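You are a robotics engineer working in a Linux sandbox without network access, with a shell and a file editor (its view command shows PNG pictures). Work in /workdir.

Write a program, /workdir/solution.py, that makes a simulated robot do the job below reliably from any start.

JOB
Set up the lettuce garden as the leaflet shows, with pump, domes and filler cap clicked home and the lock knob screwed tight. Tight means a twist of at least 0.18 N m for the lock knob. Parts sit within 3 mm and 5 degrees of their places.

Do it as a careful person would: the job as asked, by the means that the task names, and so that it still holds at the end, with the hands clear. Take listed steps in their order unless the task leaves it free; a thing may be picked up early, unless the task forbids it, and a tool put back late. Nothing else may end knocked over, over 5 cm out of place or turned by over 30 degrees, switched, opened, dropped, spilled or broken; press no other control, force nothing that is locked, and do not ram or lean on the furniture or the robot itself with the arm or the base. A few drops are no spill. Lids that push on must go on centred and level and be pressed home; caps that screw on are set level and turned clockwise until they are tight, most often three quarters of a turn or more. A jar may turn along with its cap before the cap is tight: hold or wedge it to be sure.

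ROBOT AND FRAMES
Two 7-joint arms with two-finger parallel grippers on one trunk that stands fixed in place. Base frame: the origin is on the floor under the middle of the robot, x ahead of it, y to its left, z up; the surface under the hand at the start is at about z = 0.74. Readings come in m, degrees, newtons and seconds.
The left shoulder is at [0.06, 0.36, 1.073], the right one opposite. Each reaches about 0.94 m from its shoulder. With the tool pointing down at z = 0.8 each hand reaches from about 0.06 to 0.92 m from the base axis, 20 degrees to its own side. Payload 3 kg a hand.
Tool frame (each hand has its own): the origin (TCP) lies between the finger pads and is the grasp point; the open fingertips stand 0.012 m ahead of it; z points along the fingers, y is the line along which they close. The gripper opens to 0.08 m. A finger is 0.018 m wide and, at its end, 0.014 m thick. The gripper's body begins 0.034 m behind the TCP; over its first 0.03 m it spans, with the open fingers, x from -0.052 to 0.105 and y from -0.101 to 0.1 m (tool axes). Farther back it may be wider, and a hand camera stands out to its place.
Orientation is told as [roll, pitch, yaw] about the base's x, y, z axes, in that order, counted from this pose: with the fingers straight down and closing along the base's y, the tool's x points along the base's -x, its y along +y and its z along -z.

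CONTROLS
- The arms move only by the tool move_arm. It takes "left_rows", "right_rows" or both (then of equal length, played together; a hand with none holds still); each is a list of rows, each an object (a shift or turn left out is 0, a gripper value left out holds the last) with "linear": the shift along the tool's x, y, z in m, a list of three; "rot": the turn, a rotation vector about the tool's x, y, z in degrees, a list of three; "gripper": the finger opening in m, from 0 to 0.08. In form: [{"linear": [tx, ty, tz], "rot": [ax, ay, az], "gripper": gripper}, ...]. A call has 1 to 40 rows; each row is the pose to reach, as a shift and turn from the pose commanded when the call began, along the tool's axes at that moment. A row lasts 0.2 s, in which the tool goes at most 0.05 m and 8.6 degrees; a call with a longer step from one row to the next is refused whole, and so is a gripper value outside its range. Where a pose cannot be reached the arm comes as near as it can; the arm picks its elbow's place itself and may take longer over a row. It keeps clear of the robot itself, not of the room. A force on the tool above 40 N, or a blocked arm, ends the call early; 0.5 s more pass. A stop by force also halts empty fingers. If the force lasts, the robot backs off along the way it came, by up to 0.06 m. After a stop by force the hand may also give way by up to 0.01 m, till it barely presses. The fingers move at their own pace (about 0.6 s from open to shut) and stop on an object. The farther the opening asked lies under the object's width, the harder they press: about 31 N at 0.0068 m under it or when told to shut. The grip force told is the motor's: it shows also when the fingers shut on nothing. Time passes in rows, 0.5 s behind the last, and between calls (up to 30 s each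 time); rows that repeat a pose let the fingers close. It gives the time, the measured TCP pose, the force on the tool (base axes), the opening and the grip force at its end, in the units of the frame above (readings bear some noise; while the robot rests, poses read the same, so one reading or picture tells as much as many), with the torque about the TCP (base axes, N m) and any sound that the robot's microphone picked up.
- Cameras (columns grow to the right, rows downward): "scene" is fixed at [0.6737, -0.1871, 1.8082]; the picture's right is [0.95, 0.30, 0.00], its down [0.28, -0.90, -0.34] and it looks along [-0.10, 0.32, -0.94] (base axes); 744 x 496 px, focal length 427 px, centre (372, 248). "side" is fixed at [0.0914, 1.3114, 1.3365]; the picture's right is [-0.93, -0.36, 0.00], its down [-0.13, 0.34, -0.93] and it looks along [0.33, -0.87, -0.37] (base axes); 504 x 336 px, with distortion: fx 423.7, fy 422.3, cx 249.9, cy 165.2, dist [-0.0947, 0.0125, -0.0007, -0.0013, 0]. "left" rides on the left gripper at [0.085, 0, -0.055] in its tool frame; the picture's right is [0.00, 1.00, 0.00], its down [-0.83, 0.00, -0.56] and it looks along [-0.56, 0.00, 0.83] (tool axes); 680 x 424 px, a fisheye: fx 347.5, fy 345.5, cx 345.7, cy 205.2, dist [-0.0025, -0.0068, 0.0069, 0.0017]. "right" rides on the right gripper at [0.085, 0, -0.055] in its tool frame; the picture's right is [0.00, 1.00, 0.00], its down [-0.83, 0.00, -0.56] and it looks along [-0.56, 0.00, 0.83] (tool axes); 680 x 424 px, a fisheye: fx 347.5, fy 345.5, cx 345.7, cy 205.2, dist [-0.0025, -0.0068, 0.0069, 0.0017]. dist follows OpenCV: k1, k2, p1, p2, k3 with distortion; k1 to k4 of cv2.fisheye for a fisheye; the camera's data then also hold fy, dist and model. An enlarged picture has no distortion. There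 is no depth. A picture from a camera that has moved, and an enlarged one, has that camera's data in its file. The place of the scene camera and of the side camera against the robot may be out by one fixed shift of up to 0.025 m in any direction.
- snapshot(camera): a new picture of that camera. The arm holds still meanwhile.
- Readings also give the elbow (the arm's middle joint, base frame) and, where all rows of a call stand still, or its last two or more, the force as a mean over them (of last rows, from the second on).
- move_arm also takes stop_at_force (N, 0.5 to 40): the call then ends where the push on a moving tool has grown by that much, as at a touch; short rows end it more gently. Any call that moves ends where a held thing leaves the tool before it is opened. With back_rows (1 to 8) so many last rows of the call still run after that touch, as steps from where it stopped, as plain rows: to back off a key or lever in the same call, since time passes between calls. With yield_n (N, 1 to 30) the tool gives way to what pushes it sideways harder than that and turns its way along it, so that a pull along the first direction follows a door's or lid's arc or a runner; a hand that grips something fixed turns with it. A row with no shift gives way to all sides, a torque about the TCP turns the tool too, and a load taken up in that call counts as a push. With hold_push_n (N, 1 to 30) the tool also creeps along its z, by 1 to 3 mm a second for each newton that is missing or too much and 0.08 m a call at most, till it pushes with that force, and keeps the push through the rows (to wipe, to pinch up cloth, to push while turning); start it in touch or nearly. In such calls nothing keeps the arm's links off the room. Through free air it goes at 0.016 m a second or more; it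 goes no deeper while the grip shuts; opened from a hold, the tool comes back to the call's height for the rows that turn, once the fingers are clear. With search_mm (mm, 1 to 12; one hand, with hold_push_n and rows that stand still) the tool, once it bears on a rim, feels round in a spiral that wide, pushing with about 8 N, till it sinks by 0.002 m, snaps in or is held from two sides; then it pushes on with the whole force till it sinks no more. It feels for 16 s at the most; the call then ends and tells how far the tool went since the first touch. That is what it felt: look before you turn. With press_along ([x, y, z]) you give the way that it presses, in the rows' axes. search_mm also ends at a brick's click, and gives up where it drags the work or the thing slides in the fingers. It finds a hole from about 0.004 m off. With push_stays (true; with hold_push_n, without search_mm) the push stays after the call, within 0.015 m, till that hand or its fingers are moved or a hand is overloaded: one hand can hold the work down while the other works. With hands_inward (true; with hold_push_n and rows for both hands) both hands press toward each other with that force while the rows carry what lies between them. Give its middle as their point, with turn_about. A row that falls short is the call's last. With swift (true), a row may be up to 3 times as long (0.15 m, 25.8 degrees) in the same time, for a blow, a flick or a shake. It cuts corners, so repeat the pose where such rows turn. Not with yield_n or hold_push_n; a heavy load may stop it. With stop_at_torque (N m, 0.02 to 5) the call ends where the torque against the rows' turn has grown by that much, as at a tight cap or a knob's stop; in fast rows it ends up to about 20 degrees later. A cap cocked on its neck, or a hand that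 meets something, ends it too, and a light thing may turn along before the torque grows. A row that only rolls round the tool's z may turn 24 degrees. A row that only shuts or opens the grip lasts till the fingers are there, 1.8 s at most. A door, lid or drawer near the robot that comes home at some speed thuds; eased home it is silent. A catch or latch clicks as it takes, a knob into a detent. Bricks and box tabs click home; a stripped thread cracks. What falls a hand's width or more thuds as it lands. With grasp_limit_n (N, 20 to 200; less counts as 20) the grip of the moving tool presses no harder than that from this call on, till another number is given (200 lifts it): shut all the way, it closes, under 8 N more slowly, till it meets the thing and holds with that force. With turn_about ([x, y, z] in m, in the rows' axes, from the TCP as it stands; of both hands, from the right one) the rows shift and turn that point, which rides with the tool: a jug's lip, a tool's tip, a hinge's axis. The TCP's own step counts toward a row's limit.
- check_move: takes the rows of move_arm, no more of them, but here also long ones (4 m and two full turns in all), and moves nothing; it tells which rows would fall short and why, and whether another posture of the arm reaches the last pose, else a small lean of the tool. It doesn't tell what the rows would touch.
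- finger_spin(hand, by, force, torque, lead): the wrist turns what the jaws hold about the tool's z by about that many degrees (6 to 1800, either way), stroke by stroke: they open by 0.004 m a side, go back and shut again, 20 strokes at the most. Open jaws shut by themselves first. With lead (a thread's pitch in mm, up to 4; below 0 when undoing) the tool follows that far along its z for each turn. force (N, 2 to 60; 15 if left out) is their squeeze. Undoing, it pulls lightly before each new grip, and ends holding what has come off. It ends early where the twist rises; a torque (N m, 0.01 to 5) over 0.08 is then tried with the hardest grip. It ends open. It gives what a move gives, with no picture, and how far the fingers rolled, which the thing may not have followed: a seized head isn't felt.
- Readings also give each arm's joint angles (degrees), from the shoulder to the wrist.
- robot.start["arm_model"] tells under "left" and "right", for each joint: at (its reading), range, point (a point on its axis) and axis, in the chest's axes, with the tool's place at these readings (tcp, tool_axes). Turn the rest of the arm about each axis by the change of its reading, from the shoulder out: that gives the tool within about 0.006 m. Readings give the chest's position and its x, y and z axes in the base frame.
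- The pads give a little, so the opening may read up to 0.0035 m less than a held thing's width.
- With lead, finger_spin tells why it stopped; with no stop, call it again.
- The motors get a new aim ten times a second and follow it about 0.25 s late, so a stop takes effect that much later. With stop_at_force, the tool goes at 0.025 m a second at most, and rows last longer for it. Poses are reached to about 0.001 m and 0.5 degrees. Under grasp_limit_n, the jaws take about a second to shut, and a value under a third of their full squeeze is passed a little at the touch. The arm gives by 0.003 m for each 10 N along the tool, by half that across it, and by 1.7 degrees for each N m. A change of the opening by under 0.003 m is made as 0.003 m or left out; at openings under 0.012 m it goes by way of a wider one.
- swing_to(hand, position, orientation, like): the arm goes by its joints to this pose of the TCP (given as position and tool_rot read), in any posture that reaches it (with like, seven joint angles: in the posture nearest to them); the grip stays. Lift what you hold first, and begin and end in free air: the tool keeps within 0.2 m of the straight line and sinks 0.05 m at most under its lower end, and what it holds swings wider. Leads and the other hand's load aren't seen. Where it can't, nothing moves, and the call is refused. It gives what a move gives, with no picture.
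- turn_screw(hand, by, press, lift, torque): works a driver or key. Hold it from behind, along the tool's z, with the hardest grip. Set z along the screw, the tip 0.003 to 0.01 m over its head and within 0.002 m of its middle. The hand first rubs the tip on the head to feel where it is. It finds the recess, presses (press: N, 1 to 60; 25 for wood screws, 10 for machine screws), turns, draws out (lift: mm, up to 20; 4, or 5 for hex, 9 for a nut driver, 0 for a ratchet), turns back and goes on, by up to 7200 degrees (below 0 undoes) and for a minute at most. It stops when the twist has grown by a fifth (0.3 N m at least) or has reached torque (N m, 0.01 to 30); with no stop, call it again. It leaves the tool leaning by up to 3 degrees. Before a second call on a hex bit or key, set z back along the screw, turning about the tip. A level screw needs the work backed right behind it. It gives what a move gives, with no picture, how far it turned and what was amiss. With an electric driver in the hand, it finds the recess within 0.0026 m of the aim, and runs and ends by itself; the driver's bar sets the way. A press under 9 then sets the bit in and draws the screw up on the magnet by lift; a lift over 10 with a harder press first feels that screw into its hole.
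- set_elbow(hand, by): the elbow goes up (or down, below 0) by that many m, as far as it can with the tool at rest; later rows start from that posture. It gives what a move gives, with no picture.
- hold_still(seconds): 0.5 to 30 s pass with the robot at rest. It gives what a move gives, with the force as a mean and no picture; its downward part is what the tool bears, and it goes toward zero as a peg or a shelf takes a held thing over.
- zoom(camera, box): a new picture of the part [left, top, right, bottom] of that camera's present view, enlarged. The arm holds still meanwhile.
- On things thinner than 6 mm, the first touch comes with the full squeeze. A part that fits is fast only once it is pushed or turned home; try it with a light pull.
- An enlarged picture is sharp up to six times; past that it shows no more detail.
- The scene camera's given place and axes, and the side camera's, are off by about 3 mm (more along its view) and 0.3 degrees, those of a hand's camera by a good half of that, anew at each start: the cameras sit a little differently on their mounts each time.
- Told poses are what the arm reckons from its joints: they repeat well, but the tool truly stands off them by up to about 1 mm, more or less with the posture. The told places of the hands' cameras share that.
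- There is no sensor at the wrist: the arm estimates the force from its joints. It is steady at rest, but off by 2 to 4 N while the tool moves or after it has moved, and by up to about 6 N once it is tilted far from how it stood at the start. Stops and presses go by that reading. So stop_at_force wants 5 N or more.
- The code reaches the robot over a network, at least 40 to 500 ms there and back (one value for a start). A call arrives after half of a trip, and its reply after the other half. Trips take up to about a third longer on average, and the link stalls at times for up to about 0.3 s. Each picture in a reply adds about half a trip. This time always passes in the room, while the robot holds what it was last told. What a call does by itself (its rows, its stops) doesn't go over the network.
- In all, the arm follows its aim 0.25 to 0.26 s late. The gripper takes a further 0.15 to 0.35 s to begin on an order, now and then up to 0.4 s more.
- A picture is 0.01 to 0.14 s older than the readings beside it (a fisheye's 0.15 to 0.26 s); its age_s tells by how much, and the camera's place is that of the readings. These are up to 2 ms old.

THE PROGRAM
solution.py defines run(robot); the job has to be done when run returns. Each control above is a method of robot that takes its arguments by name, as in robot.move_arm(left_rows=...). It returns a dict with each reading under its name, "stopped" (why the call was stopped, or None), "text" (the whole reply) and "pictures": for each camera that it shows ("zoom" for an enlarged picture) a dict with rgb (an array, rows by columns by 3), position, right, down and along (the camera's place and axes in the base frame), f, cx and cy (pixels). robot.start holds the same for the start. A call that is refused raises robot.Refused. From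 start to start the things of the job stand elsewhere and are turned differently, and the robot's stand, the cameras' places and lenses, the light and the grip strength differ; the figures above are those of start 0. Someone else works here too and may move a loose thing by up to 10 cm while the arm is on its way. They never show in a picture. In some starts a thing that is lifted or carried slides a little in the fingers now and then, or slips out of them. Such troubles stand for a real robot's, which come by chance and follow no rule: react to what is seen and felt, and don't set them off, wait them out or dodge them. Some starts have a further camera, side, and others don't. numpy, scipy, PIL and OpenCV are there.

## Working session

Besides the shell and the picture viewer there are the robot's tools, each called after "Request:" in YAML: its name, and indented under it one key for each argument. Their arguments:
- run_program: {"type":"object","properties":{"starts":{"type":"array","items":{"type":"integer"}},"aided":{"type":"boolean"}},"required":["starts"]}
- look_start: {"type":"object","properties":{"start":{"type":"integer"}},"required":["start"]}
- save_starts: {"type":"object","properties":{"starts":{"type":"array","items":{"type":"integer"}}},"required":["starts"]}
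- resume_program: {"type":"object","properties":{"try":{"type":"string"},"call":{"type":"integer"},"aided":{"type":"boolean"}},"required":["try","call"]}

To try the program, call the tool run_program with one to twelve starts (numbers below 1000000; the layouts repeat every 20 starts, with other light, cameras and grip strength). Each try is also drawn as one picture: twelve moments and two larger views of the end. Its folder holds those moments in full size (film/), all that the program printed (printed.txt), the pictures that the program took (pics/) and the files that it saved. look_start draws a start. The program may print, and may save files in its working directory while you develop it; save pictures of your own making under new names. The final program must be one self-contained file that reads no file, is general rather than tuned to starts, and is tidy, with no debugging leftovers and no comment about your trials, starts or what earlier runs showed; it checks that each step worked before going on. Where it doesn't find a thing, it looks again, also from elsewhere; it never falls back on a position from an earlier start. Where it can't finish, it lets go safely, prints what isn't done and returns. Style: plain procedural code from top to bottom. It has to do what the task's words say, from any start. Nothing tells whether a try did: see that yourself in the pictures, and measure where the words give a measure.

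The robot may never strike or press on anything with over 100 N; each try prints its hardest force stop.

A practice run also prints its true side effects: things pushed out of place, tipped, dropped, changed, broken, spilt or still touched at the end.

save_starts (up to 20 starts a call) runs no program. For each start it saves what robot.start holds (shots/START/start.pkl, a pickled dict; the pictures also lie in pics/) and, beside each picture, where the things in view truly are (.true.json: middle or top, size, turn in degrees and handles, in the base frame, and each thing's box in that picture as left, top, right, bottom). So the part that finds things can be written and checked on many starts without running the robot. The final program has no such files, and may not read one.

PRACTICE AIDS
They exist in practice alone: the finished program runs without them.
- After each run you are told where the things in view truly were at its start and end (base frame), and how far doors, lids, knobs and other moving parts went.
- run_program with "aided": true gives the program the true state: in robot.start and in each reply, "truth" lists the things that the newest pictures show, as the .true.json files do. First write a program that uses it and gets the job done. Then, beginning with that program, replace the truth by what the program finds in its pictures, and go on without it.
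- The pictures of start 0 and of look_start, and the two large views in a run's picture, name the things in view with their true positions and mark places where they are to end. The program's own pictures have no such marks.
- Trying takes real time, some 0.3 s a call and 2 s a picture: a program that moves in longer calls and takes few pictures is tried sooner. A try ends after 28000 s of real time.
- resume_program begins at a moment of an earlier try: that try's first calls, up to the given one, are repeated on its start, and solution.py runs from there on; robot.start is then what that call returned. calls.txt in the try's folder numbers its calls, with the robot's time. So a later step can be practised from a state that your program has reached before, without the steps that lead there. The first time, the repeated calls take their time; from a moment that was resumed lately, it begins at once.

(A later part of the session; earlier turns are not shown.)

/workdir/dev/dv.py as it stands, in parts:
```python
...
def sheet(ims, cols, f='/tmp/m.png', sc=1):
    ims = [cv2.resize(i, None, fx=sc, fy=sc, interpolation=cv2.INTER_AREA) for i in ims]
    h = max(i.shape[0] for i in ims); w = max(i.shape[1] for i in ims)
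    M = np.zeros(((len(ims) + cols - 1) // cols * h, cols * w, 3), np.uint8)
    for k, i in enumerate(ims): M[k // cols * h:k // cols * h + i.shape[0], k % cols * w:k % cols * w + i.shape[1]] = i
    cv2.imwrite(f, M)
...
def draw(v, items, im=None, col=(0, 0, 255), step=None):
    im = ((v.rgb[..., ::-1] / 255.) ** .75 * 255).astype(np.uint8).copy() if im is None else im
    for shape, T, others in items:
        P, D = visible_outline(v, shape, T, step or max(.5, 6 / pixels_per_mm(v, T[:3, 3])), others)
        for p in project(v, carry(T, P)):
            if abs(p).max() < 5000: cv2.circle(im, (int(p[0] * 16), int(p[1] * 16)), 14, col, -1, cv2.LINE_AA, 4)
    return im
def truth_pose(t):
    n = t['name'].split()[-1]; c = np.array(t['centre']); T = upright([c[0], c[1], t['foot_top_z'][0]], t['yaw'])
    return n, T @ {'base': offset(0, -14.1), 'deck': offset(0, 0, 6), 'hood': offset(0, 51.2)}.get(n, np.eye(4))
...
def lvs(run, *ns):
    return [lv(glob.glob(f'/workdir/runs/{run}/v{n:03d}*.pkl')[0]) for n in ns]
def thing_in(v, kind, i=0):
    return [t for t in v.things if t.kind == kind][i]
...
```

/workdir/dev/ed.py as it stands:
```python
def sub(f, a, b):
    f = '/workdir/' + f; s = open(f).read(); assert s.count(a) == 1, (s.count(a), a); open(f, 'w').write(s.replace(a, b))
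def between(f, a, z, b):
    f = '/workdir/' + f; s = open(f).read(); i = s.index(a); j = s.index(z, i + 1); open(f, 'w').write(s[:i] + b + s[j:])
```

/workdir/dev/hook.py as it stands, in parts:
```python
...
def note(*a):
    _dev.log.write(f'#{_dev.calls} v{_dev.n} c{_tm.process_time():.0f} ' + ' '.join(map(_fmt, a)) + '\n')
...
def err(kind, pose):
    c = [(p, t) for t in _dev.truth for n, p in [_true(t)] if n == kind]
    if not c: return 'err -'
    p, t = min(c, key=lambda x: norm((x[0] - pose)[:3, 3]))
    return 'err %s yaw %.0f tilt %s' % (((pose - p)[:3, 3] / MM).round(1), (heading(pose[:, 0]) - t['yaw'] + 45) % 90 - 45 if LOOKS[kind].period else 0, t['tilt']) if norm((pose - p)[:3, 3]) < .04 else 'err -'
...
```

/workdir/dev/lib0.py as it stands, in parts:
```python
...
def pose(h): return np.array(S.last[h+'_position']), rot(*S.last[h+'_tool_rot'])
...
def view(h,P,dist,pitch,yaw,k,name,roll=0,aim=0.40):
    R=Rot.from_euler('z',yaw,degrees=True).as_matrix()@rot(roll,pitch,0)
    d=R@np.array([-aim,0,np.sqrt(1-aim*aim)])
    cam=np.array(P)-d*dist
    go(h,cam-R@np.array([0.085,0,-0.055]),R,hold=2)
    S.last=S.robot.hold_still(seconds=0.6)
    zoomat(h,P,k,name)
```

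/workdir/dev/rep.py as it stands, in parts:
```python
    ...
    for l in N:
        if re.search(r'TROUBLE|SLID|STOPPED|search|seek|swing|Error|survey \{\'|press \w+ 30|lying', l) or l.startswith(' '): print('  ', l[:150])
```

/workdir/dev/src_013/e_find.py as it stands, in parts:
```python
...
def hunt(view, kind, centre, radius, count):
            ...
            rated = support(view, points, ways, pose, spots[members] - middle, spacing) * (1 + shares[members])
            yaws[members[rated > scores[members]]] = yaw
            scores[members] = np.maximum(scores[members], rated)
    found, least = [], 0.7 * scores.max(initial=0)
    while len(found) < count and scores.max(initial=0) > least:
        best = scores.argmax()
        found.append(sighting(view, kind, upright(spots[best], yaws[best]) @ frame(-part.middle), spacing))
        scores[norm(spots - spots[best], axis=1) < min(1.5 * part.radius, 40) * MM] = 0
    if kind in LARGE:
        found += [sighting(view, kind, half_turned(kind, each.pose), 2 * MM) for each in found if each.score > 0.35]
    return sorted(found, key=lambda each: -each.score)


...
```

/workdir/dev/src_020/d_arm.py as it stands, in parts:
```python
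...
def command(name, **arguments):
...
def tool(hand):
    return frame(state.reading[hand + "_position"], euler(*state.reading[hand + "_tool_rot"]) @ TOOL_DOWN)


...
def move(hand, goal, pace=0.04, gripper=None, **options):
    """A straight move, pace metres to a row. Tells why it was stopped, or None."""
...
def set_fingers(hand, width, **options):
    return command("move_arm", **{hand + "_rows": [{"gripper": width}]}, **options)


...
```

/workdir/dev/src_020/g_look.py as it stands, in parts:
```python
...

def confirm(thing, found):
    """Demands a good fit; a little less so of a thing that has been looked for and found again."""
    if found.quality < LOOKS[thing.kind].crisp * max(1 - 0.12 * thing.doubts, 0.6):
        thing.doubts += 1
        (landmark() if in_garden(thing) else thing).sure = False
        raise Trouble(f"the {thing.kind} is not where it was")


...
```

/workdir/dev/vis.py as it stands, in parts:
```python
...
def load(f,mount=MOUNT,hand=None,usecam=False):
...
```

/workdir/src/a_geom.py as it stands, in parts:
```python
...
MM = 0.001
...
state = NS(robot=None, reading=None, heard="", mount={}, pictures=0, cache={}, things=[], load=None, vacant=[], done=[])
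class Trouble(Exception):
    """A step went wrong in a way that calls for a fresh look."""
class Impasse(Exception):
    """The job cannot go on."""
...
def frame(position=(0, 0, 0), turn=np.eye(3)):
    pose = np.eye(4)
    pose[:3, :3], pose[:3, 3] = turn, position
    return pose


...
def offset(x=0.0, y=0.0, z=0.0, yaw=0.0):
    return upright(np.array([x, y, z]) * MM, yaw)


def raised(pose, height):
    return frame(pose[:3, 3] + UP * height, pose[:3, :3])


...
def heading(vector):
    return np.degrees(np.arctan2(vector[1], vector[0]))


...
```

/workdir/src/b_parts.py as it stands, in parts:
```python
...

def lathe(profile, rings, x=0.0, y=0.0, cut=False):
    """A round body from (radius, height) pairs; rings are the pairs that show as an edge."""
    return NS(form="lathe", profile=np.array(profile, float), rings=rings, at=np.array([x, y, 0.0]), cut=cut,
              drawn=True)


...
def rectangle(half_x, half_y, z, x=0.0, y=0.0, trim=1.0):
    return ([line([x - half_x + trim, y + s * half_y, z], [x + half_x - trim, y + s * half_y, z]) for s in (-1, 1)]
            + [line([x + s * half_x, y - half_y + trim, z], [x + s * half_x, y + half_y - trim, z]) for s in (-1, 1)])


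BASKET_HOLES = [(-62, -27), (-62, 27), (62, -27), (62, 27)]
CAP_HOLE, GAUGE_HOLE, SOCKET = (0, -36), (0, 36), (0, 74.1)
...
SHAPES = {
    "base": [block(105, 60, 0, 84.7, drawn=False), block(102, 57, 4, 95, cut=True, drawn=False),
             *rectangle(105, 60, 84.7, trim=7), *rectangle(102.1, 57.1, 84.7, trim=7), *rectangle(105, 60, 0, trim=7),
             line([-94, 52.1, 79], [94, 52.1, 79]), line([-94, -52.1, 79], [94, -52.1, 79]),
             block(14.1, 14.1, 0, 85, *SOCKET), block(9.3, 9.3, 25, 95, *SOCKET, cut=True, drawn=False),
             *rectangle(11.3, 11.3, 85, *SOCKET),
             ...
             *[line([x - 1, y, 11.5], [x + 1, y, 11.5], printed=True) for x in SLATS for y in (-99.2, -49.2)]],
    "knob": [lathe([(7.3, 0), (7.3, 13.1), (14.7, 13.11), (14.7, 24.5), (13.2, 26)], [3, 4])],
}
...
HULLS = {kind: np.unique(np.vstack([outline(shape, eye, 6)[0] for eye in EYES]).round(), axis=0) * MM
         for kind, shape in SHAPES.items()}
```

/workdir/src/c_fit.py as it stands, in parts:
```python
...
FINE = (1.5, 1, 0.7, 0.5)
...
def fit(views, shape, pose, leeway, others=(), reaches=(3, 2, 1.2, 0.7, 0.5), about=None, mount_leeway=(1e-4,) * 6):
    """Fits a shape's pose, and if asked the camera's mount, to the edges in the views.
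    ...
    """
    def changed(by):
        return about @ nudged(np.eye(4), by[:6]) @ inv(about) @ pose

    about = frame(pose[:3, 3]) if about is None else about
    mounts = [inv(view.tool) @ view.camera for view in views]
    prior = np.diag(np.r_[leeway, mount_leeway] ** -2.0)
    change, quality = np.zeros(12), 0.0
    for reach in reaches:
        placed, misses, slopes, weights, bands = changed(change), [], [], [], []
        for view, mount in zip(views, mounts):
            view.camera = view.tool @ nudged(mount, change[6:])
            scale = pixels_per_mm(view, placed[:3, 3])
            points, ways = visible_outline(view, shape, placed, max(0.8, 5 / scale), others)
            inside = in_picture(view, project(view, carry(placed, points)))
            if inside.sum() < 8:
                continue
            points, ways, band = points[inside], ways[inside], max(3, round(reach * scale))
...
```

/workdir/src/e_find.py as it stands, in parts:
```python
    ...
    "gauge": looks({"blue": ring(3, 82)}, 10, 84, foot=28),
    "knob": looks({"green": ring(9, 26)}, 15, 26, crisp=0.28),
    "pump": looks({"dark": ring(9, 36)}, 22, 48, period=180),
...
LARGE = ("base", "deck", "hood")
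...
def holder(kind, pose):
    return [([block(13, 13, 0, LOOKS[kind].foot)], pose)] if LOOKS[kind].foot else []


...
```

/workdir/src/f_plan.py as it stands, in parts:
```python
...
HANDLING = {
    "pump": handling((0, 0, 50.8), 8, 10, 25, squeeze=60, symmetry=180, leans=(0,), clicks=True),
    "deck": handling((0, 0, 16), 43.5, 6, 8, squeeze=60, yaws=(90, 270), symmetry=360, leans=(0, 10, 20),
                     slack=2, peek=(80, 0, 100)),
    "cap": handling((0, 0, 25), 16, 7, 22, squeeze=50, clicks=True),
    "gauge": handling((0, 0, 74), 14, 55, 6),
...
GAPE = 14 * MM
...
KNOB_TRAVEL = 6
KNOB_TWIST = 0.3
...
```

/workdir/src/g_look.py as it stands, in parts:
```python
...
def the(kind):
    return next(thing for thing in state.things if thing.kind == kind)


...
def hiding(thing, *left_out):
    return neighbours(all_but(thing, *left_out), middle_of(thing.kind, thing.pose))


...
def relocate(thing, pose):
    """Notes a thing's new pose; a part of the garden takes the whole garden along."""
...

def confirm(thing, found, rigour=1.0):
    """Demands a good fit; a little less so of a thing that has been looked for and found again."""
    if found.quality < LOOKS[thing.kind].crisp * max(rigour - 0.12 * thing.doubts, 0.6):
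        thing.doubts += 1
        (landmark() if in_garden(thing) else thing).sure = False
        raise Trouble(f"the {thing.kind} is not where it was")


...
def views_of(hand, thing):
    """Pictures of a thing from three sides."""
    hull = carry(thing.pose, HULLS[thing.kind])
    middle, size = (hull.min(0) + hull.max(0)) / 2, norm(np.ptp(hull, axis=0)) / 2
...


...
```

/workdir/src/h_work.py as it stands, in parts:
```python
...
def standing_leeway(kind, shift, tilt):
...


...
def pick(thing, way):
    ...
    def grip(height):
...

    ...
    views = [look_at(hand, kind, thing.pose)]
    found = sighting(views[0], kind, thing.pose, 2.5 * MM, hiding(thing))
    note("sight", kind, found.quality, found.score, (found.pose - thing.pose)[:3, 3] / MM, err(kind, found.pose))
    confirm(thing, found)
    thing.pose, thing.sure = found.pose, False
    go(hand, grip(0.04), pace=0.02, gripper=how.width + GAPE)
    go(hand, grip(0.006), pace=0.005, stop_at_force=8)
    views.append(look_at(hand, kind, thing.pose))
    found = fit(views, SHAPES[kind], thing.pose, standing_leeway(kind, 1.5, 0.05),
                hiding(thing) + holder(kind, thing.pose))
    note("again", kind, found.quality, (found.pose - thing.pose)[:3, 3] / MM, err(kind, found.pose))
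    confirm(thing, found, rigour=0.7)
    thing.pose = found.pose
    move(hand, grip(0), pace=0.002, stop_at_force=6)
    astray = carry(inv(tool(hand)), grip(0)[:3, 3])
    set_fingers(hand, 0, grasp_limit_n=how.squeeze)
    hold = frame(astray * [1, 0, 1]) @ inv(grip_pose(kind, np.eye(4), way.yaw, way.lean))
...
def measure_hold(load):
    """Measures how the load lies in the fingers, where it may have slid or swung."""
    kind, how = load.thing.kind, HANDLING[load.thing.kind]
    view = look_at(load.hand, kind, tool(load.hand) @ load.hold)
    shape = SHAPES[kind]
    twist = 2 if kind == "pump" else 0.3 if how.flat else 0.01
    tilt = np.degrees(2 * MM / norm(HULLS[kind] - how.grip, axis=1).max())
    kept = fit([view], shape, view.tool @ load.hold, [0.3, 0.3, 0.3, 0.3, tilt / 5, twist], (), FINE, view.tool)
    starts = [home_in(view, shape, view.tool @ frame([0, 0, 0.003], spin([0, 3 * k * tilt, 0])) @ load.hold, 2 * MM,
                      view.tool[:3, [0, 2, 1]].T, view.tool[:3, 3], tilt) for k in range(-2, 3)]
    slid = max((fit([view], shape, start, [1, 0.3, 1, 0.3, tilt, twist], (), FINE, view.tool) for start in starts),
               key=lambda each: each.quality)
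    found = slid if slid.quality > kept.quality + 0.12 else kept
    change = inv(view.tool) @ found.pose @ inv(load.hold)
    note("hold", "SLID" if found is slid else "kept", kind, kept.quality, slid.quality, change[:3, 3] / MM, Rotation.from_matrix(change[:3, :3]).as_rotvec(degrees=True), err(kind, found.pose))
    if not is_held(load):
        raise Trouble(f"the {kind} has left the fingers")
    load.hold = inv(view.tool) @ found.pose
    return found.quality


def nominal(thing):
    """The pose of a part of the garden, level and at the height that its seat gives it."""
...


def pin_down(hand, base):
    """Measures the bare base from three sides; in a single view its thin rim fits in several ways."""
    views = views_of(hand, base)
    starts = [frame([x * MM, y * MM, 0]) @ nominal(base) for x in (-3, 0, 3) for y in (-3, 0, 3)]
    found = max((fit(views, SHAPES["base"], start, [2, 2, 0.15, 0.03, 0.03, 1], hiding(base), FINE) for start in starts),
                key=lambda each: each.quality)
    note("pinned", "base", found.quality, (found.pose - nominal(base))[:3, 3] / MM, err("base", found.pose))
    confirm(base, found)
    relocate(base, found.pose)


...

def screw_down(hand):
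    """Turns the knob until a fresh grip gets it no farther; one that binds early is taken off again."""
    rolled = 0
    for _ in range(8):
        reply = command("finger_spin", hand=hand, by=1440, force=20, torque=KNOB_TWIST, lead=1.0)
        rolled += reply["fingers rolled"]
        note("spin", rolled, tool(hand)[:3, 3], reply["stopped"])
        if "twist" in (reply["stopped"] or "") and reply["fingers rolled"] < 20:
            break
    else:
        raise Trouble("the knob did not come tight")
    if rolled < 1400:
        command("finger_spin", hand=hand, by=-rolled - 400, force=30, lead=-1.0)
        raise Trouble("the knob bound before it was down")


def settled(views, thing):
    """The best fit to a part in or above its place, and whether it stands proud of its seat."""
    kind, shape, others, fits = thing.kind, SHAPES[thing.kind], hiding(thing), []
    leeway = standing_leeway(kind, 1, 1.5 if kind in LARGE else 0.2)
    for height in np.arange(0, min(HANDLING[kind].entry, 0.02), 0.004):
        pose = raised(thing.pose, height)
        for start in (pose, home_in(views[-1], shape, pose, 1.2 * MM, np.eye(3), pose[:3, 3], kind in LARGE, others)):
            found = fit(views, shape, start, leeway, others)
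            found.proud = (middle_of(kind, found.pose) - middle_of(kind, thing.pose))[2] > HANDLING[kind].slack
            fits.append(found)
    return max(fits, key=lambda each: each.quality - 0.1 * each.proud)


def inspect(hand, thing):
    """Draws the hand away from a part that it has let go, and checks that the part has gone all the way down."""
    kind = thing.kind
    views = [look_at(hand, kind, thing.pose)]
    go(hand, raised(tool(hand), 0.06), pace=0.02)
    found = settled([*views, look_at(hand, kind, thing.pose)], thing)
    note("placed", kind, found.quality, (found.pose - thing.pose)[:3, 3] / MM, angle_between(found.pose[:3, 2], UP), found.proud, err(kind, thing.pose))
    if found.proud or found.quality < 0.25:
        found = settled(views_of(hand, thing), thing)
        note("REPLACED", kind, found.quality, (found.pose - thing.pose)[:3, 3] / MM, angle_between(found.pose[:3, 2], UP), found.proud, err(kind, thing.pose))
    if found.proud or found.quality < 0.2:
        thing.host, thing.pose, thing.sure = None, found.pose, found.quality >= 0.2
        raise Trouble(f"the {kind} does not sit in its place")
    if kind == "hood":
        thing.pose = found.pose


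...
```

```bash
cd /workdir; cat > /tmp/e4.py <<'EOF'
exec(open('/workdir/dev/ed.py').read())
sub('src/b_parts.py', '''def lathe(profile, rings, x=0.0, y=0.0, cut=False):
    """A round body from (radius, height) pairs; rings are the pairs that show as an edge."""
    return NS(form="lathe", profile=np.array(profile, float), rings=rings, at=np.array([x, y, 0.0]), cut=cut,
              drawn=True)''', '''def lathe(profile, rings, x=0.0, y=0.0, cut=False, ripple=0.0):
    """A round body from (radius, height) pairs; rings are the pairs that show as an edge, ripple is its fluting."""
    return NS(form="lathe", profile=np.array(profile, float), rings=rings, at=np.array([x, y, 0.0]), cut=cut,
              drawn=True, ripple=ripple)''')
sub('src/b_parts.py', '(13.2, 26)], [3, 4])', '(13.2, 26)], [3, 4], ripple=0.75)')
sub('src/c_fit.py', '''    for reach in reaches:
''', '''    for reach in np.maximum(reaches, 2 * getattr(shape[0], "ripple", 0)):
''')
sub('src/e_find.py', '15, 26, crisp=0.28)', '15, 26, crisp=0.42)')
sub('src/h_work.py', '''    tilt = np.degrees(2 * MM / norm(HULLS[kind] - how.grip, axis=1).max())
    kept = fit([view], shape, view.tool @ load.hold, [0.3, 0.3, 0.3, 0.3, tilt / 5, twist], (), FINE, view.tool)
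''', '''    roll, tilt = (0.01, 0.01) if kind == "knob" else (0.3, np.degrees(2 * MM / norm(HULLS[kind] - how.grip, axis=1).max()))
    kept = fit([view], shape, view.tool @ load.hold, [0.3, 0.3, 0.3, roll, tilt / 5, twist], (), FINE, view.tool)
''')
sub('src/h_work.py', '[1, 0.3, 1, 0.3, tilt, twist]', '[1, 0.3, 1, roll, tilt, twist]')
between('src/h_work.py', 'def screw_down(hand):', 'def settled(', '''def screw_down(hand):
    """Turns the knob until a fresh grip gets it no farther; one that binds early is taken off again."""
    start, rolled, stops = tool(hand), 0, 0
    for _ in range(8):
        reply = command("finger_spin", hand=hand, by=1440, force=20, torque=KNOB_TWIST, lead=1.0)
        rolled += reply["fingers rolled"]
        stops = stops + 1 if "twist" in (reply["stopped"] or "") else 0
        note("spin", rolled, tool(hand)[:3, 3], reply["stopped"])
        if stops > 1 and reply["fingers rolled"] < 45:
            break
        if tool(hand)[2, 3] > start[2, 3] + MM:
            set_fingers(hand, HANDLING["knob"].width + GAPE)
            move(hand, raised(start, -KNOB_TRAVEL * MM / 2), pace=0.002, stop_at_force=6)
    else:
        raise Impasse("the knob did not come tight")
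    if rolled < 1400:
        command("finger_spin", hand=hand, by=-rolled - 400, force=30, lead=-1.0)
        raise Trouble("the knob bound before it was down")


''')
sub('src/h_work.py', '''    if kind == "hood":
        thing.pose = found.pose
''', '''    if kind in LARGE:
        relocate(thing, found.pose)
''')
EOF
python /tmp/e4.py && dev/mk.sh dev/m_run.py; sed -n '/^   \.\(10[0-4]\) /p' runs/021_start78/log.txt | sed -e 's/ E=.*STOP/ STOP/' | cut -c1-230;  grep -v '^   \.' runs/021_start78/log.txt | sed -n '3,16p' | cut -c1-160; grep -v '^   \.' runs/021_start72/log.txt | grep -E 'again (gauge|post)|sight (gauge|post)' | cut -c1-150
```

```text
1449 solution.py
   .100 t=180.0 move_arm {'left_rows': 1} p=[0.5812, 0.1375, 0.8213] r=[-0.6, 0.0, -122.1] F=[0.1, 2.3, 0.3] M=[-0.16, 0.06, 0.16] w=0.0074 g=30.0 STOP=None | 
   .101 t=181.8 move_arm {'left_rows': 5, 'stop_at_force': 8} p=[0.5811, 0.138, 0.8102] r=[-0.3, -0.3, -122.6] F=[0.3, 0.9, 0.4] M=[-0.1, 0.11, 0.12] w=0.0074 g=30.0 STOP=None | 
   .102 t=184.1 move_arm {'left_rows': 9, 'stop_at_force': 6} p=[0.5811, 0.1377, 0.8054] r=[0.1, 0.0, -122.6] F=[-0.4, 1.5, 1.2] M=[-0.05, 0.1, 0.03] w=0.0074 g=29.6 STOP=stopped in row 8 (left hand): the force on the tool changed
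   .103 t=190.0 move_arm {'left_rows': 8, 'hold_push_n': 25, 'search_mm': 4} p=[0.5798, 0.1397, 0.7972] r=[0.4, -0.1, -122.6] F=[-2.0, 1.4, 0.4] M=[-0.14, 0.06, 0.13] w=0.0077 g=30.3 STOP=stopped in row 8 (left hand): it sank and 
   .104 t=192.3 move_arm {'left_rows': 8, 'hold_push_n': 25} p=[0.5799, 0.1397, 0.7972] r=[0.4, 0.0, -122.6] F=[-11.4, 6.0, 24.6] M=[0.01, 0.27, 0.12] w=0.0077 g=30.0 STOP=None | 
#67 v17 c50 calibrated left 0.851 [-0.96  0.42  0.46] err [ 0.8 -1.   1. ] yaw -1 tilt 0
#79 v20 c51 pinned base 0.577 [ 1.07 -1.    0.68] err [ 0.8 -3.6  0.7] yaw -0 tilt 0
#83 v21 c51 sight pump 0.843 0.843 [-0.23  1.04  0.53] err [ 0.5 -1.1  0.5] yaw -1 tilt 0
#87 v22 c52 again pump 0.841 [0.09 0.01 0.2 ] err [ 0.6 -1.1  0.7] yaw -1 tilt 0
#89 v22 c52 gripped pump 0.0074 [-0.82  0.2  -0.03]
#95 v23 c52 hold kept pump 0.908 0.909 [-0.51 -0.28  0.07] [-0.13  0.14 -0.24] err [ 0.2 -1.4  1.1] yaw -1 tilt 0
#99 v25 c52 host base 0.516 0.516 0.58 [-0.44  0.05  0.79] 0.0378 err [ 0.4 -3.5  0.8] yaw -0 tilt 0
#102 v25 c52 entry pump STOPPED [0.01 0.1  8.78]
#103 v25 c52 search pump [-1.29  2.1   0.58]
#104 v25 c52 press pump 25 [0.1  0.   0.58] heard: snap
#106 v25 c52 way deck hand=left yaw=270 lean=0 turn=0 effort=28.7
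#119 v28 c54 pinned base 0.729 [1.07 0.6  0.55] err [ 1.2 -0.8  0.6] yaw -0 tilt 0
#123 v29 c54 sight deck 0.916 0.916 [ 0.28  0.02 -0.1 ] err [ 1.  -0.9  0.9] yaw -1 tilt 0
#127 v30 c54 again deck 0.893 [-0.08  0.    0.22] err [ 1.  -0.9  1.1] yaw -1 tilt 0
#205 v47 c68 sight gauge 0.899 0.899 [ 0.17  1.48 -1.13] err [-0.1  0.1 -1.2] yaw 0 tilt 0
#209 v48 c68 again gauge 0.271 [ 0.16  0.08 -0.23] err [ 0.   0.1 -1.4] yaw 0 tilt 0
#225 v51 c69 sight gauge 0.907 0.907 [ 0.44  0.09 -1.1 ] err [-0.2  0.1 -1.1] yaw 0 tilt 0
#229 v52 c69 again gauge 0.638 [ 0.12  0.06 -0.14] err [-0.1  0.1 -1.3] yaw 0 tilt 0
#588 v126 c103 sight post 0.819 0.819 [-4.47  1.89  0.33] err [ 0.1 -0.2  0.4] yaw -0 tilt 0
#592 v127 c104 again post 0.309 [-0.01  0.13  0.09] err [ 0.1 -0.1  0.5] yaw -0 tilt 0
#608 v130 c105 sight post 0.866 0.866 [ 0.06 -0.05  0.47] err [ 0.  -0.1  0.4] yaw -0 tilt 0
#612 v131 c106 again post 0.84 [0.04 0.05 0.35] err [ 0.1 -0.1  0.8] yaw -0 tilt 0
```

```bash
cd /workdir; cat > dev/t_pin.py <<'EOF'
exec(open('/workdir/dev/dv.py').read())
verbose = len(sys.argv) == 2
for run in sys.argv[1:]:
    fs = sorted(glob.glob(run + '/*_glance.pkl'))
    V = [v for v in map(lv, fs[12:30]) if v.things and abs(v.radius - 0.142) < .012 and norm(v.aim[:2] - thing_in(v, 'base').pose[:2, 3]) < .03]
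    for views in (V[:3], V[3:6]):
        if len(views) < 3: continue
        state.things = views[0].things; base = the('base'); p0 = nominal(base)
        tp = [truth_pose(t)[1] for t in views[0].truth if 'base' in t['name']][0]
        def F(s, R=FINE): return fit(views, SHAPES['base'], s, [2, 2, .15, .03, .03, 1], hiding(base), R)
        def show(f): return '%.2f %s %.1f' % (f.quality, ((f.pose - tp)[:3, 3] / MM).round(1), heading((f.pose @ inv(tp))[:, 0]))
        t0 = time.time()
        fits = [F(frame([x * MM, y * MM, 0]) @ p0) for x in (-3, 0, 3) for y in (-3, 0, 3)]
        if verbose: print('\n'.join(map(show, fits)))
        best = max(fits, key=lambda f: f.quality); a = show(best)
        for _ in range(1):
            again = [F(nominal(NS(kind='base', pose=best.pose @ offset(x, y)))) for x in (-2.8, 0, 2.8) for y in (-2.8, 0, 2.8)]
            best = max(again, key=lambda f: f.quality)
        print(run[-11:], 'prior', ((p0 - tp)[:3, 3] / MM).round(1), '%.1f' % heading((p0 @ inv(tp))[:, 0]), '|', a, '|', show(best), '| truth start', show(F(tp)), ' 2nd', sorted(set(round(f.quality, 2) for f in again))[-2:], '%.0fs' % (time.time() - t0))
EOF
export OMP_NUM_THREADS=1; python dev/t_pin.py runs/021_start78 | head -10;  python dev/t_pin.py runs/021*
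```

```text
0.34 [-3.1 -4.5  0.5] -0.2
0.47 [-3.7 -1.8  0.6] -0.2
0.34 [-3.3  1.2  0.5] -0.2
0.51 [ 0.8 -3.7  0.6] -0.2
0.57 [ 0.8 -3.6  0.7] -0.2
0.57 [-0.4  1.8  0.7] -0.2
0.48 [ 1.5 -6.3  0.6] -0.2
0.39 [ 3.7 -3.   0.7] -0.2
0.53 [ 3.  -0.2  0.7] -0.2
021_start78 prior [-0.2 -2.6  0. ] 0.1 | 0.57 [-0.4  1.8  0.7] -0.2 | 0.78 [ 0.3 -0.9  0.7] -0.2 | truth start 0.78 [ 0.3 -0.9  0.7] -0.2  2nd [np.float32(0.58), np.float32(0.78)] 2s
021_start68 prior [-1.3  0.3  0. ] 0.5 | 0.67 [-0.5 -0.4 -0. ] 0.2 | 0.67 [-0.5 -0.4 -0. ] 0.2 | truth start 0.67 [-0.5 -0.4 -0. ] 0.2  2nd [np.float32(0.53), np.float32(0.67)] 2s
021_start68 prior [-0.1 -0.8  0. ] 0.2 | 0.64 [-0.4 -0.5 -0.1] 0.2 | 0.64 [-0.4 -0.5 -0.1] 0.2 | truth start 0.64 [-0.4 -0.5 -0.1] 0.2  2nd [np.float32(0.52), np.float32(0.64)] 3s
021_start70 prior [ 1.4 -2.3  0. ] -0.3 | 0.77 [-0.6 -0.1 -0.8] 0.0 | 0.77 [-0.6 -0.1 -0.8] 0.0 | truth start 0.77 [-0.6 -0.1 -0.8] 0.0  2nd [np.float32(0.66), np.float32(0.77)] 3s
021_start70 prior [-1.5  0.   0. ] 0.0 | 0.75 [-1.6 -0.2 -1. ] 0.0 | 0.75 [-1.6 -0.2 -1. ] 0.0 | truth start 0.35 [-0.  -0.4 -0.2] -0.1  2nd [np.float32(0.64), np.float32(0.75)] 3s
021_start71 prior [-2.6 -0.7  0. ] -0.2 | 0.76 [-0.1  0.3 -0.4] -0.3 | 0.76 [-0.1  0.3 -0.4] -0.3 | truth start 0.76 [-0.1  0.3 -0.4] -0.3  2nd [np.float32(0.65), np.float32(0.76)] 2s
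021_start71 prior [ 0.  -0.3  0. ] -0.3 | 0.79 [ 0.   0.2 -0.3] -0.4 | 0.79 [ 0.   0.2 -0.3] -0.4 | truth start 0.79 [ 0.   0.2 -0.3] -0.4  2nd [np.float32(0.67), np.float32(0.79)] 3s
021_start72 prior [-0.1 -0.7  0. ] 0.4 | 0.80 [-0.1  0.5 -0.8] 0.4 | 0.80 [-0.1  0.5 -0.8] 0.4 | truth start 0.80 [-0.1  0.5 -0.8] 0.4  2nd [np.float32(0.63), np.float32(0.8)] 2s
021_start72 prior [-0.1  0.4  0. ] 0.5 | 0.80 [-0.1  0.5 -0.8] 0.4 | 0.80 [-0.1  0.5 -0.8] 0.4 | truth start 0.80 [-0.1  0.5 -0.8] 0.4  2nd [np.float32(0.64), np.float32(0.8)] 3s
021_start78 prior [-0.2 -2.6  0. ] 0.1 | 0.57 [-0.4  1.8  0.7] -0.2 | 0.78 [ 0.3 -0.9  0.7] -0.2 | truth start 0.78 [ 0.3 -0.9  0.7] -0.2  2nd [np.float32(0.58), np.float32(0.78)] 2s
021_start78 prior [ 0.1 -1.4  0. ] -0.2 | 0.73 [ 1.2 -0.8  0.6] -0.2 | 0.73 [ 1.2 -0.8  0.6] -0.2 | truth start 0.73 [ 1.2 -0.8  0.6] -0.2  2nd [np.float32(0.57), np.float32(0.73)] 3s
```

```bash
cd /workdir; cat > /tmp/e5.py <<'EOF'
exec(open('/workdir/dev/ed.py').read())
between('src/h_work.py', 'def pin_down(', '    note("pinned"', '''def pin_down(hand, base):
    """Measures the bare base from three sides. A fit may take one edge of its rim for the other, so both are tried."""
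    views, leeway = views_of(hand, base), [2, 2, 0.15, 0.03, 0.03, 1]
    found = fit(views, SHAPES["base"], nominal(base), leeway, hiding(base))
    for _ in range(2):
        starts = [found.pose @ offset(x, y) for x in (-RIM, 0, RIM) for y in (-RIM, 0, RIM)]
        found = max((fit(views, SHAPES["base"], start, leeway, hiding(base), FINE) for start in starts),
                    key=lambda each: each.quality)
''')
sub('src/b_parts.py', 'BASKET_HOLES = ', 'RIM = 2.9\nBASKET_HOLES = ')
sub('src/b_parts.py', '*rectangle(102.1, 57.1, 84.7, trim=7), *rectangle(105, 60, 0, trim=7),', '*rectangle(105 - RIM, 60 - RIM, 84.7, trim=7),\n             *rectangle(105, 60, 0, trim=7),')
EOF
python /tmp/e5.py; cat > /tmp/v.py <<'EOF'
exec(open('/workdir/dev/dv.py').read())
ims = []
for run, n, kind in (('021_start72', 47, 'gauge'), ('021_start72', 126, 'post')):
    V = lvs(run, n, n + 1); state.things = V[1].things; t = the(kind); oth = hiding(t) + holder(kind, t.pose)
    j = fit(V, SHAPES[kind], t.pose, standing_leeway(kind, 1.5, .05), oth)
    s = fit(V[1:], SHAPES[kind], j.pose, standing_leeway(kind, 1, .05), oth)
    print(kind, j.quality, s.quality, (s.pose - j.pose)[:3, 3] / MM)
    ims += [cv2.resize(draw(v, [(SHAPES[kind], j.pose, oth)]), (450, 450)) for v in V]
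sheet(ims, 4)
EOF
OMP_NUM_THREADS=1 python /tmp/v.py
```

```text
gauge 0.27604353 0.926197 [-0.29 -0.36 -0.02]
post 0.314212 0.81208396 [-0.23  0.18  0.02]
```

View /tmp/m.png

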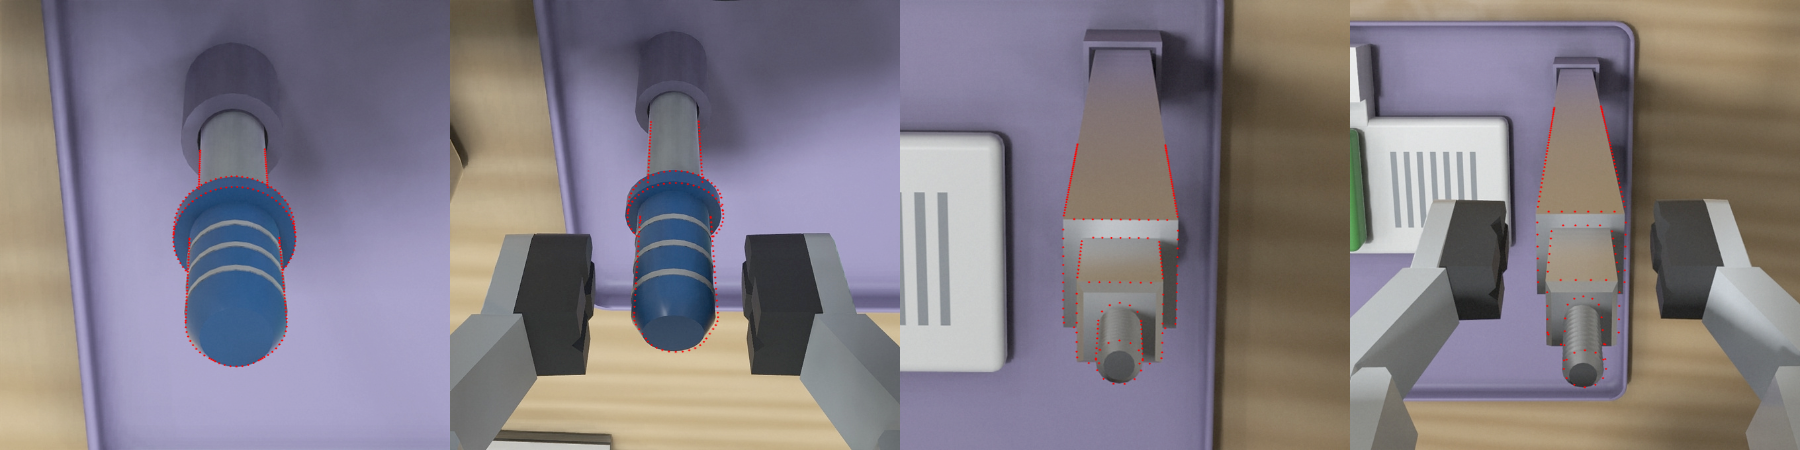

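```bash
cd /workdir; cat > /tmp/e6.py <<'EOF'
exec(open('/workdir/dev/ed.py').read())
between('src/h_work.py', '''    found = fit(views, SHAPES[kind], thing.pose, standing_leeway(kind, 1.5, 0.05),''', '''    thing.pose = found.pose
    move(hand, grip(0)''', '''    others = hiding(thing) + holder(kind, thing.pose)
    found = fit(views, SHAPES[kind], thing.pose, standing_leeway(kind, 1.5, 0.05), others)
    close = fit(views[1:], SHAPES[kind], found.pose, standing_leeway(kind, 0.3, 0.05), others, FINE)
    note("again", kind, close.quality, found.quality, (found.pose - thing.pose)[:3, 3] / MM, (close.pose - found.pose)[:3, 3] / MM, err(kind, found.pose))
    confirm(thing, close)
''')
sub('src/g_look.py', 'def confirm(thing, found, rigour=1.0):', 'def confirm(thing, found):')
sub('src/g_look.py', 'max(rigour - 0.12', 'max(1 - 0.12')
EOF
python /tmp/e6.py && dev/mk.sh dev/m_run.py; sed -i 's/search|seek/REPLACED|search|seek/; s/print(.  ., l\[:150\])/print("  ", l[:130])/' dev/rep.py; sed -i "s/if re.search(r'TROUBLE|SLID|STOPPED/if 'entry dome' not in l and re.search(r'TROUBLE|SLID|STOPPED/" dev/rep.py; tail -3 dev/rep.py
```

```text
1454 solution.py
    print('==', os.path.basename(d), N[-1][:60], 'Ey %.3f' % min(e[1] for e in E), 'thud' * any('thud' in l for l in L), low)
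    for l in N:
        if 'entry dome' not in l and re.search(r'TROUBLE|SLID|STOPPED|REPLACED|search|seek|swing|Error|survey \{\'|press \w+ 30|lying', l) or l.startswith(' '): print("  ", l[:130])
```

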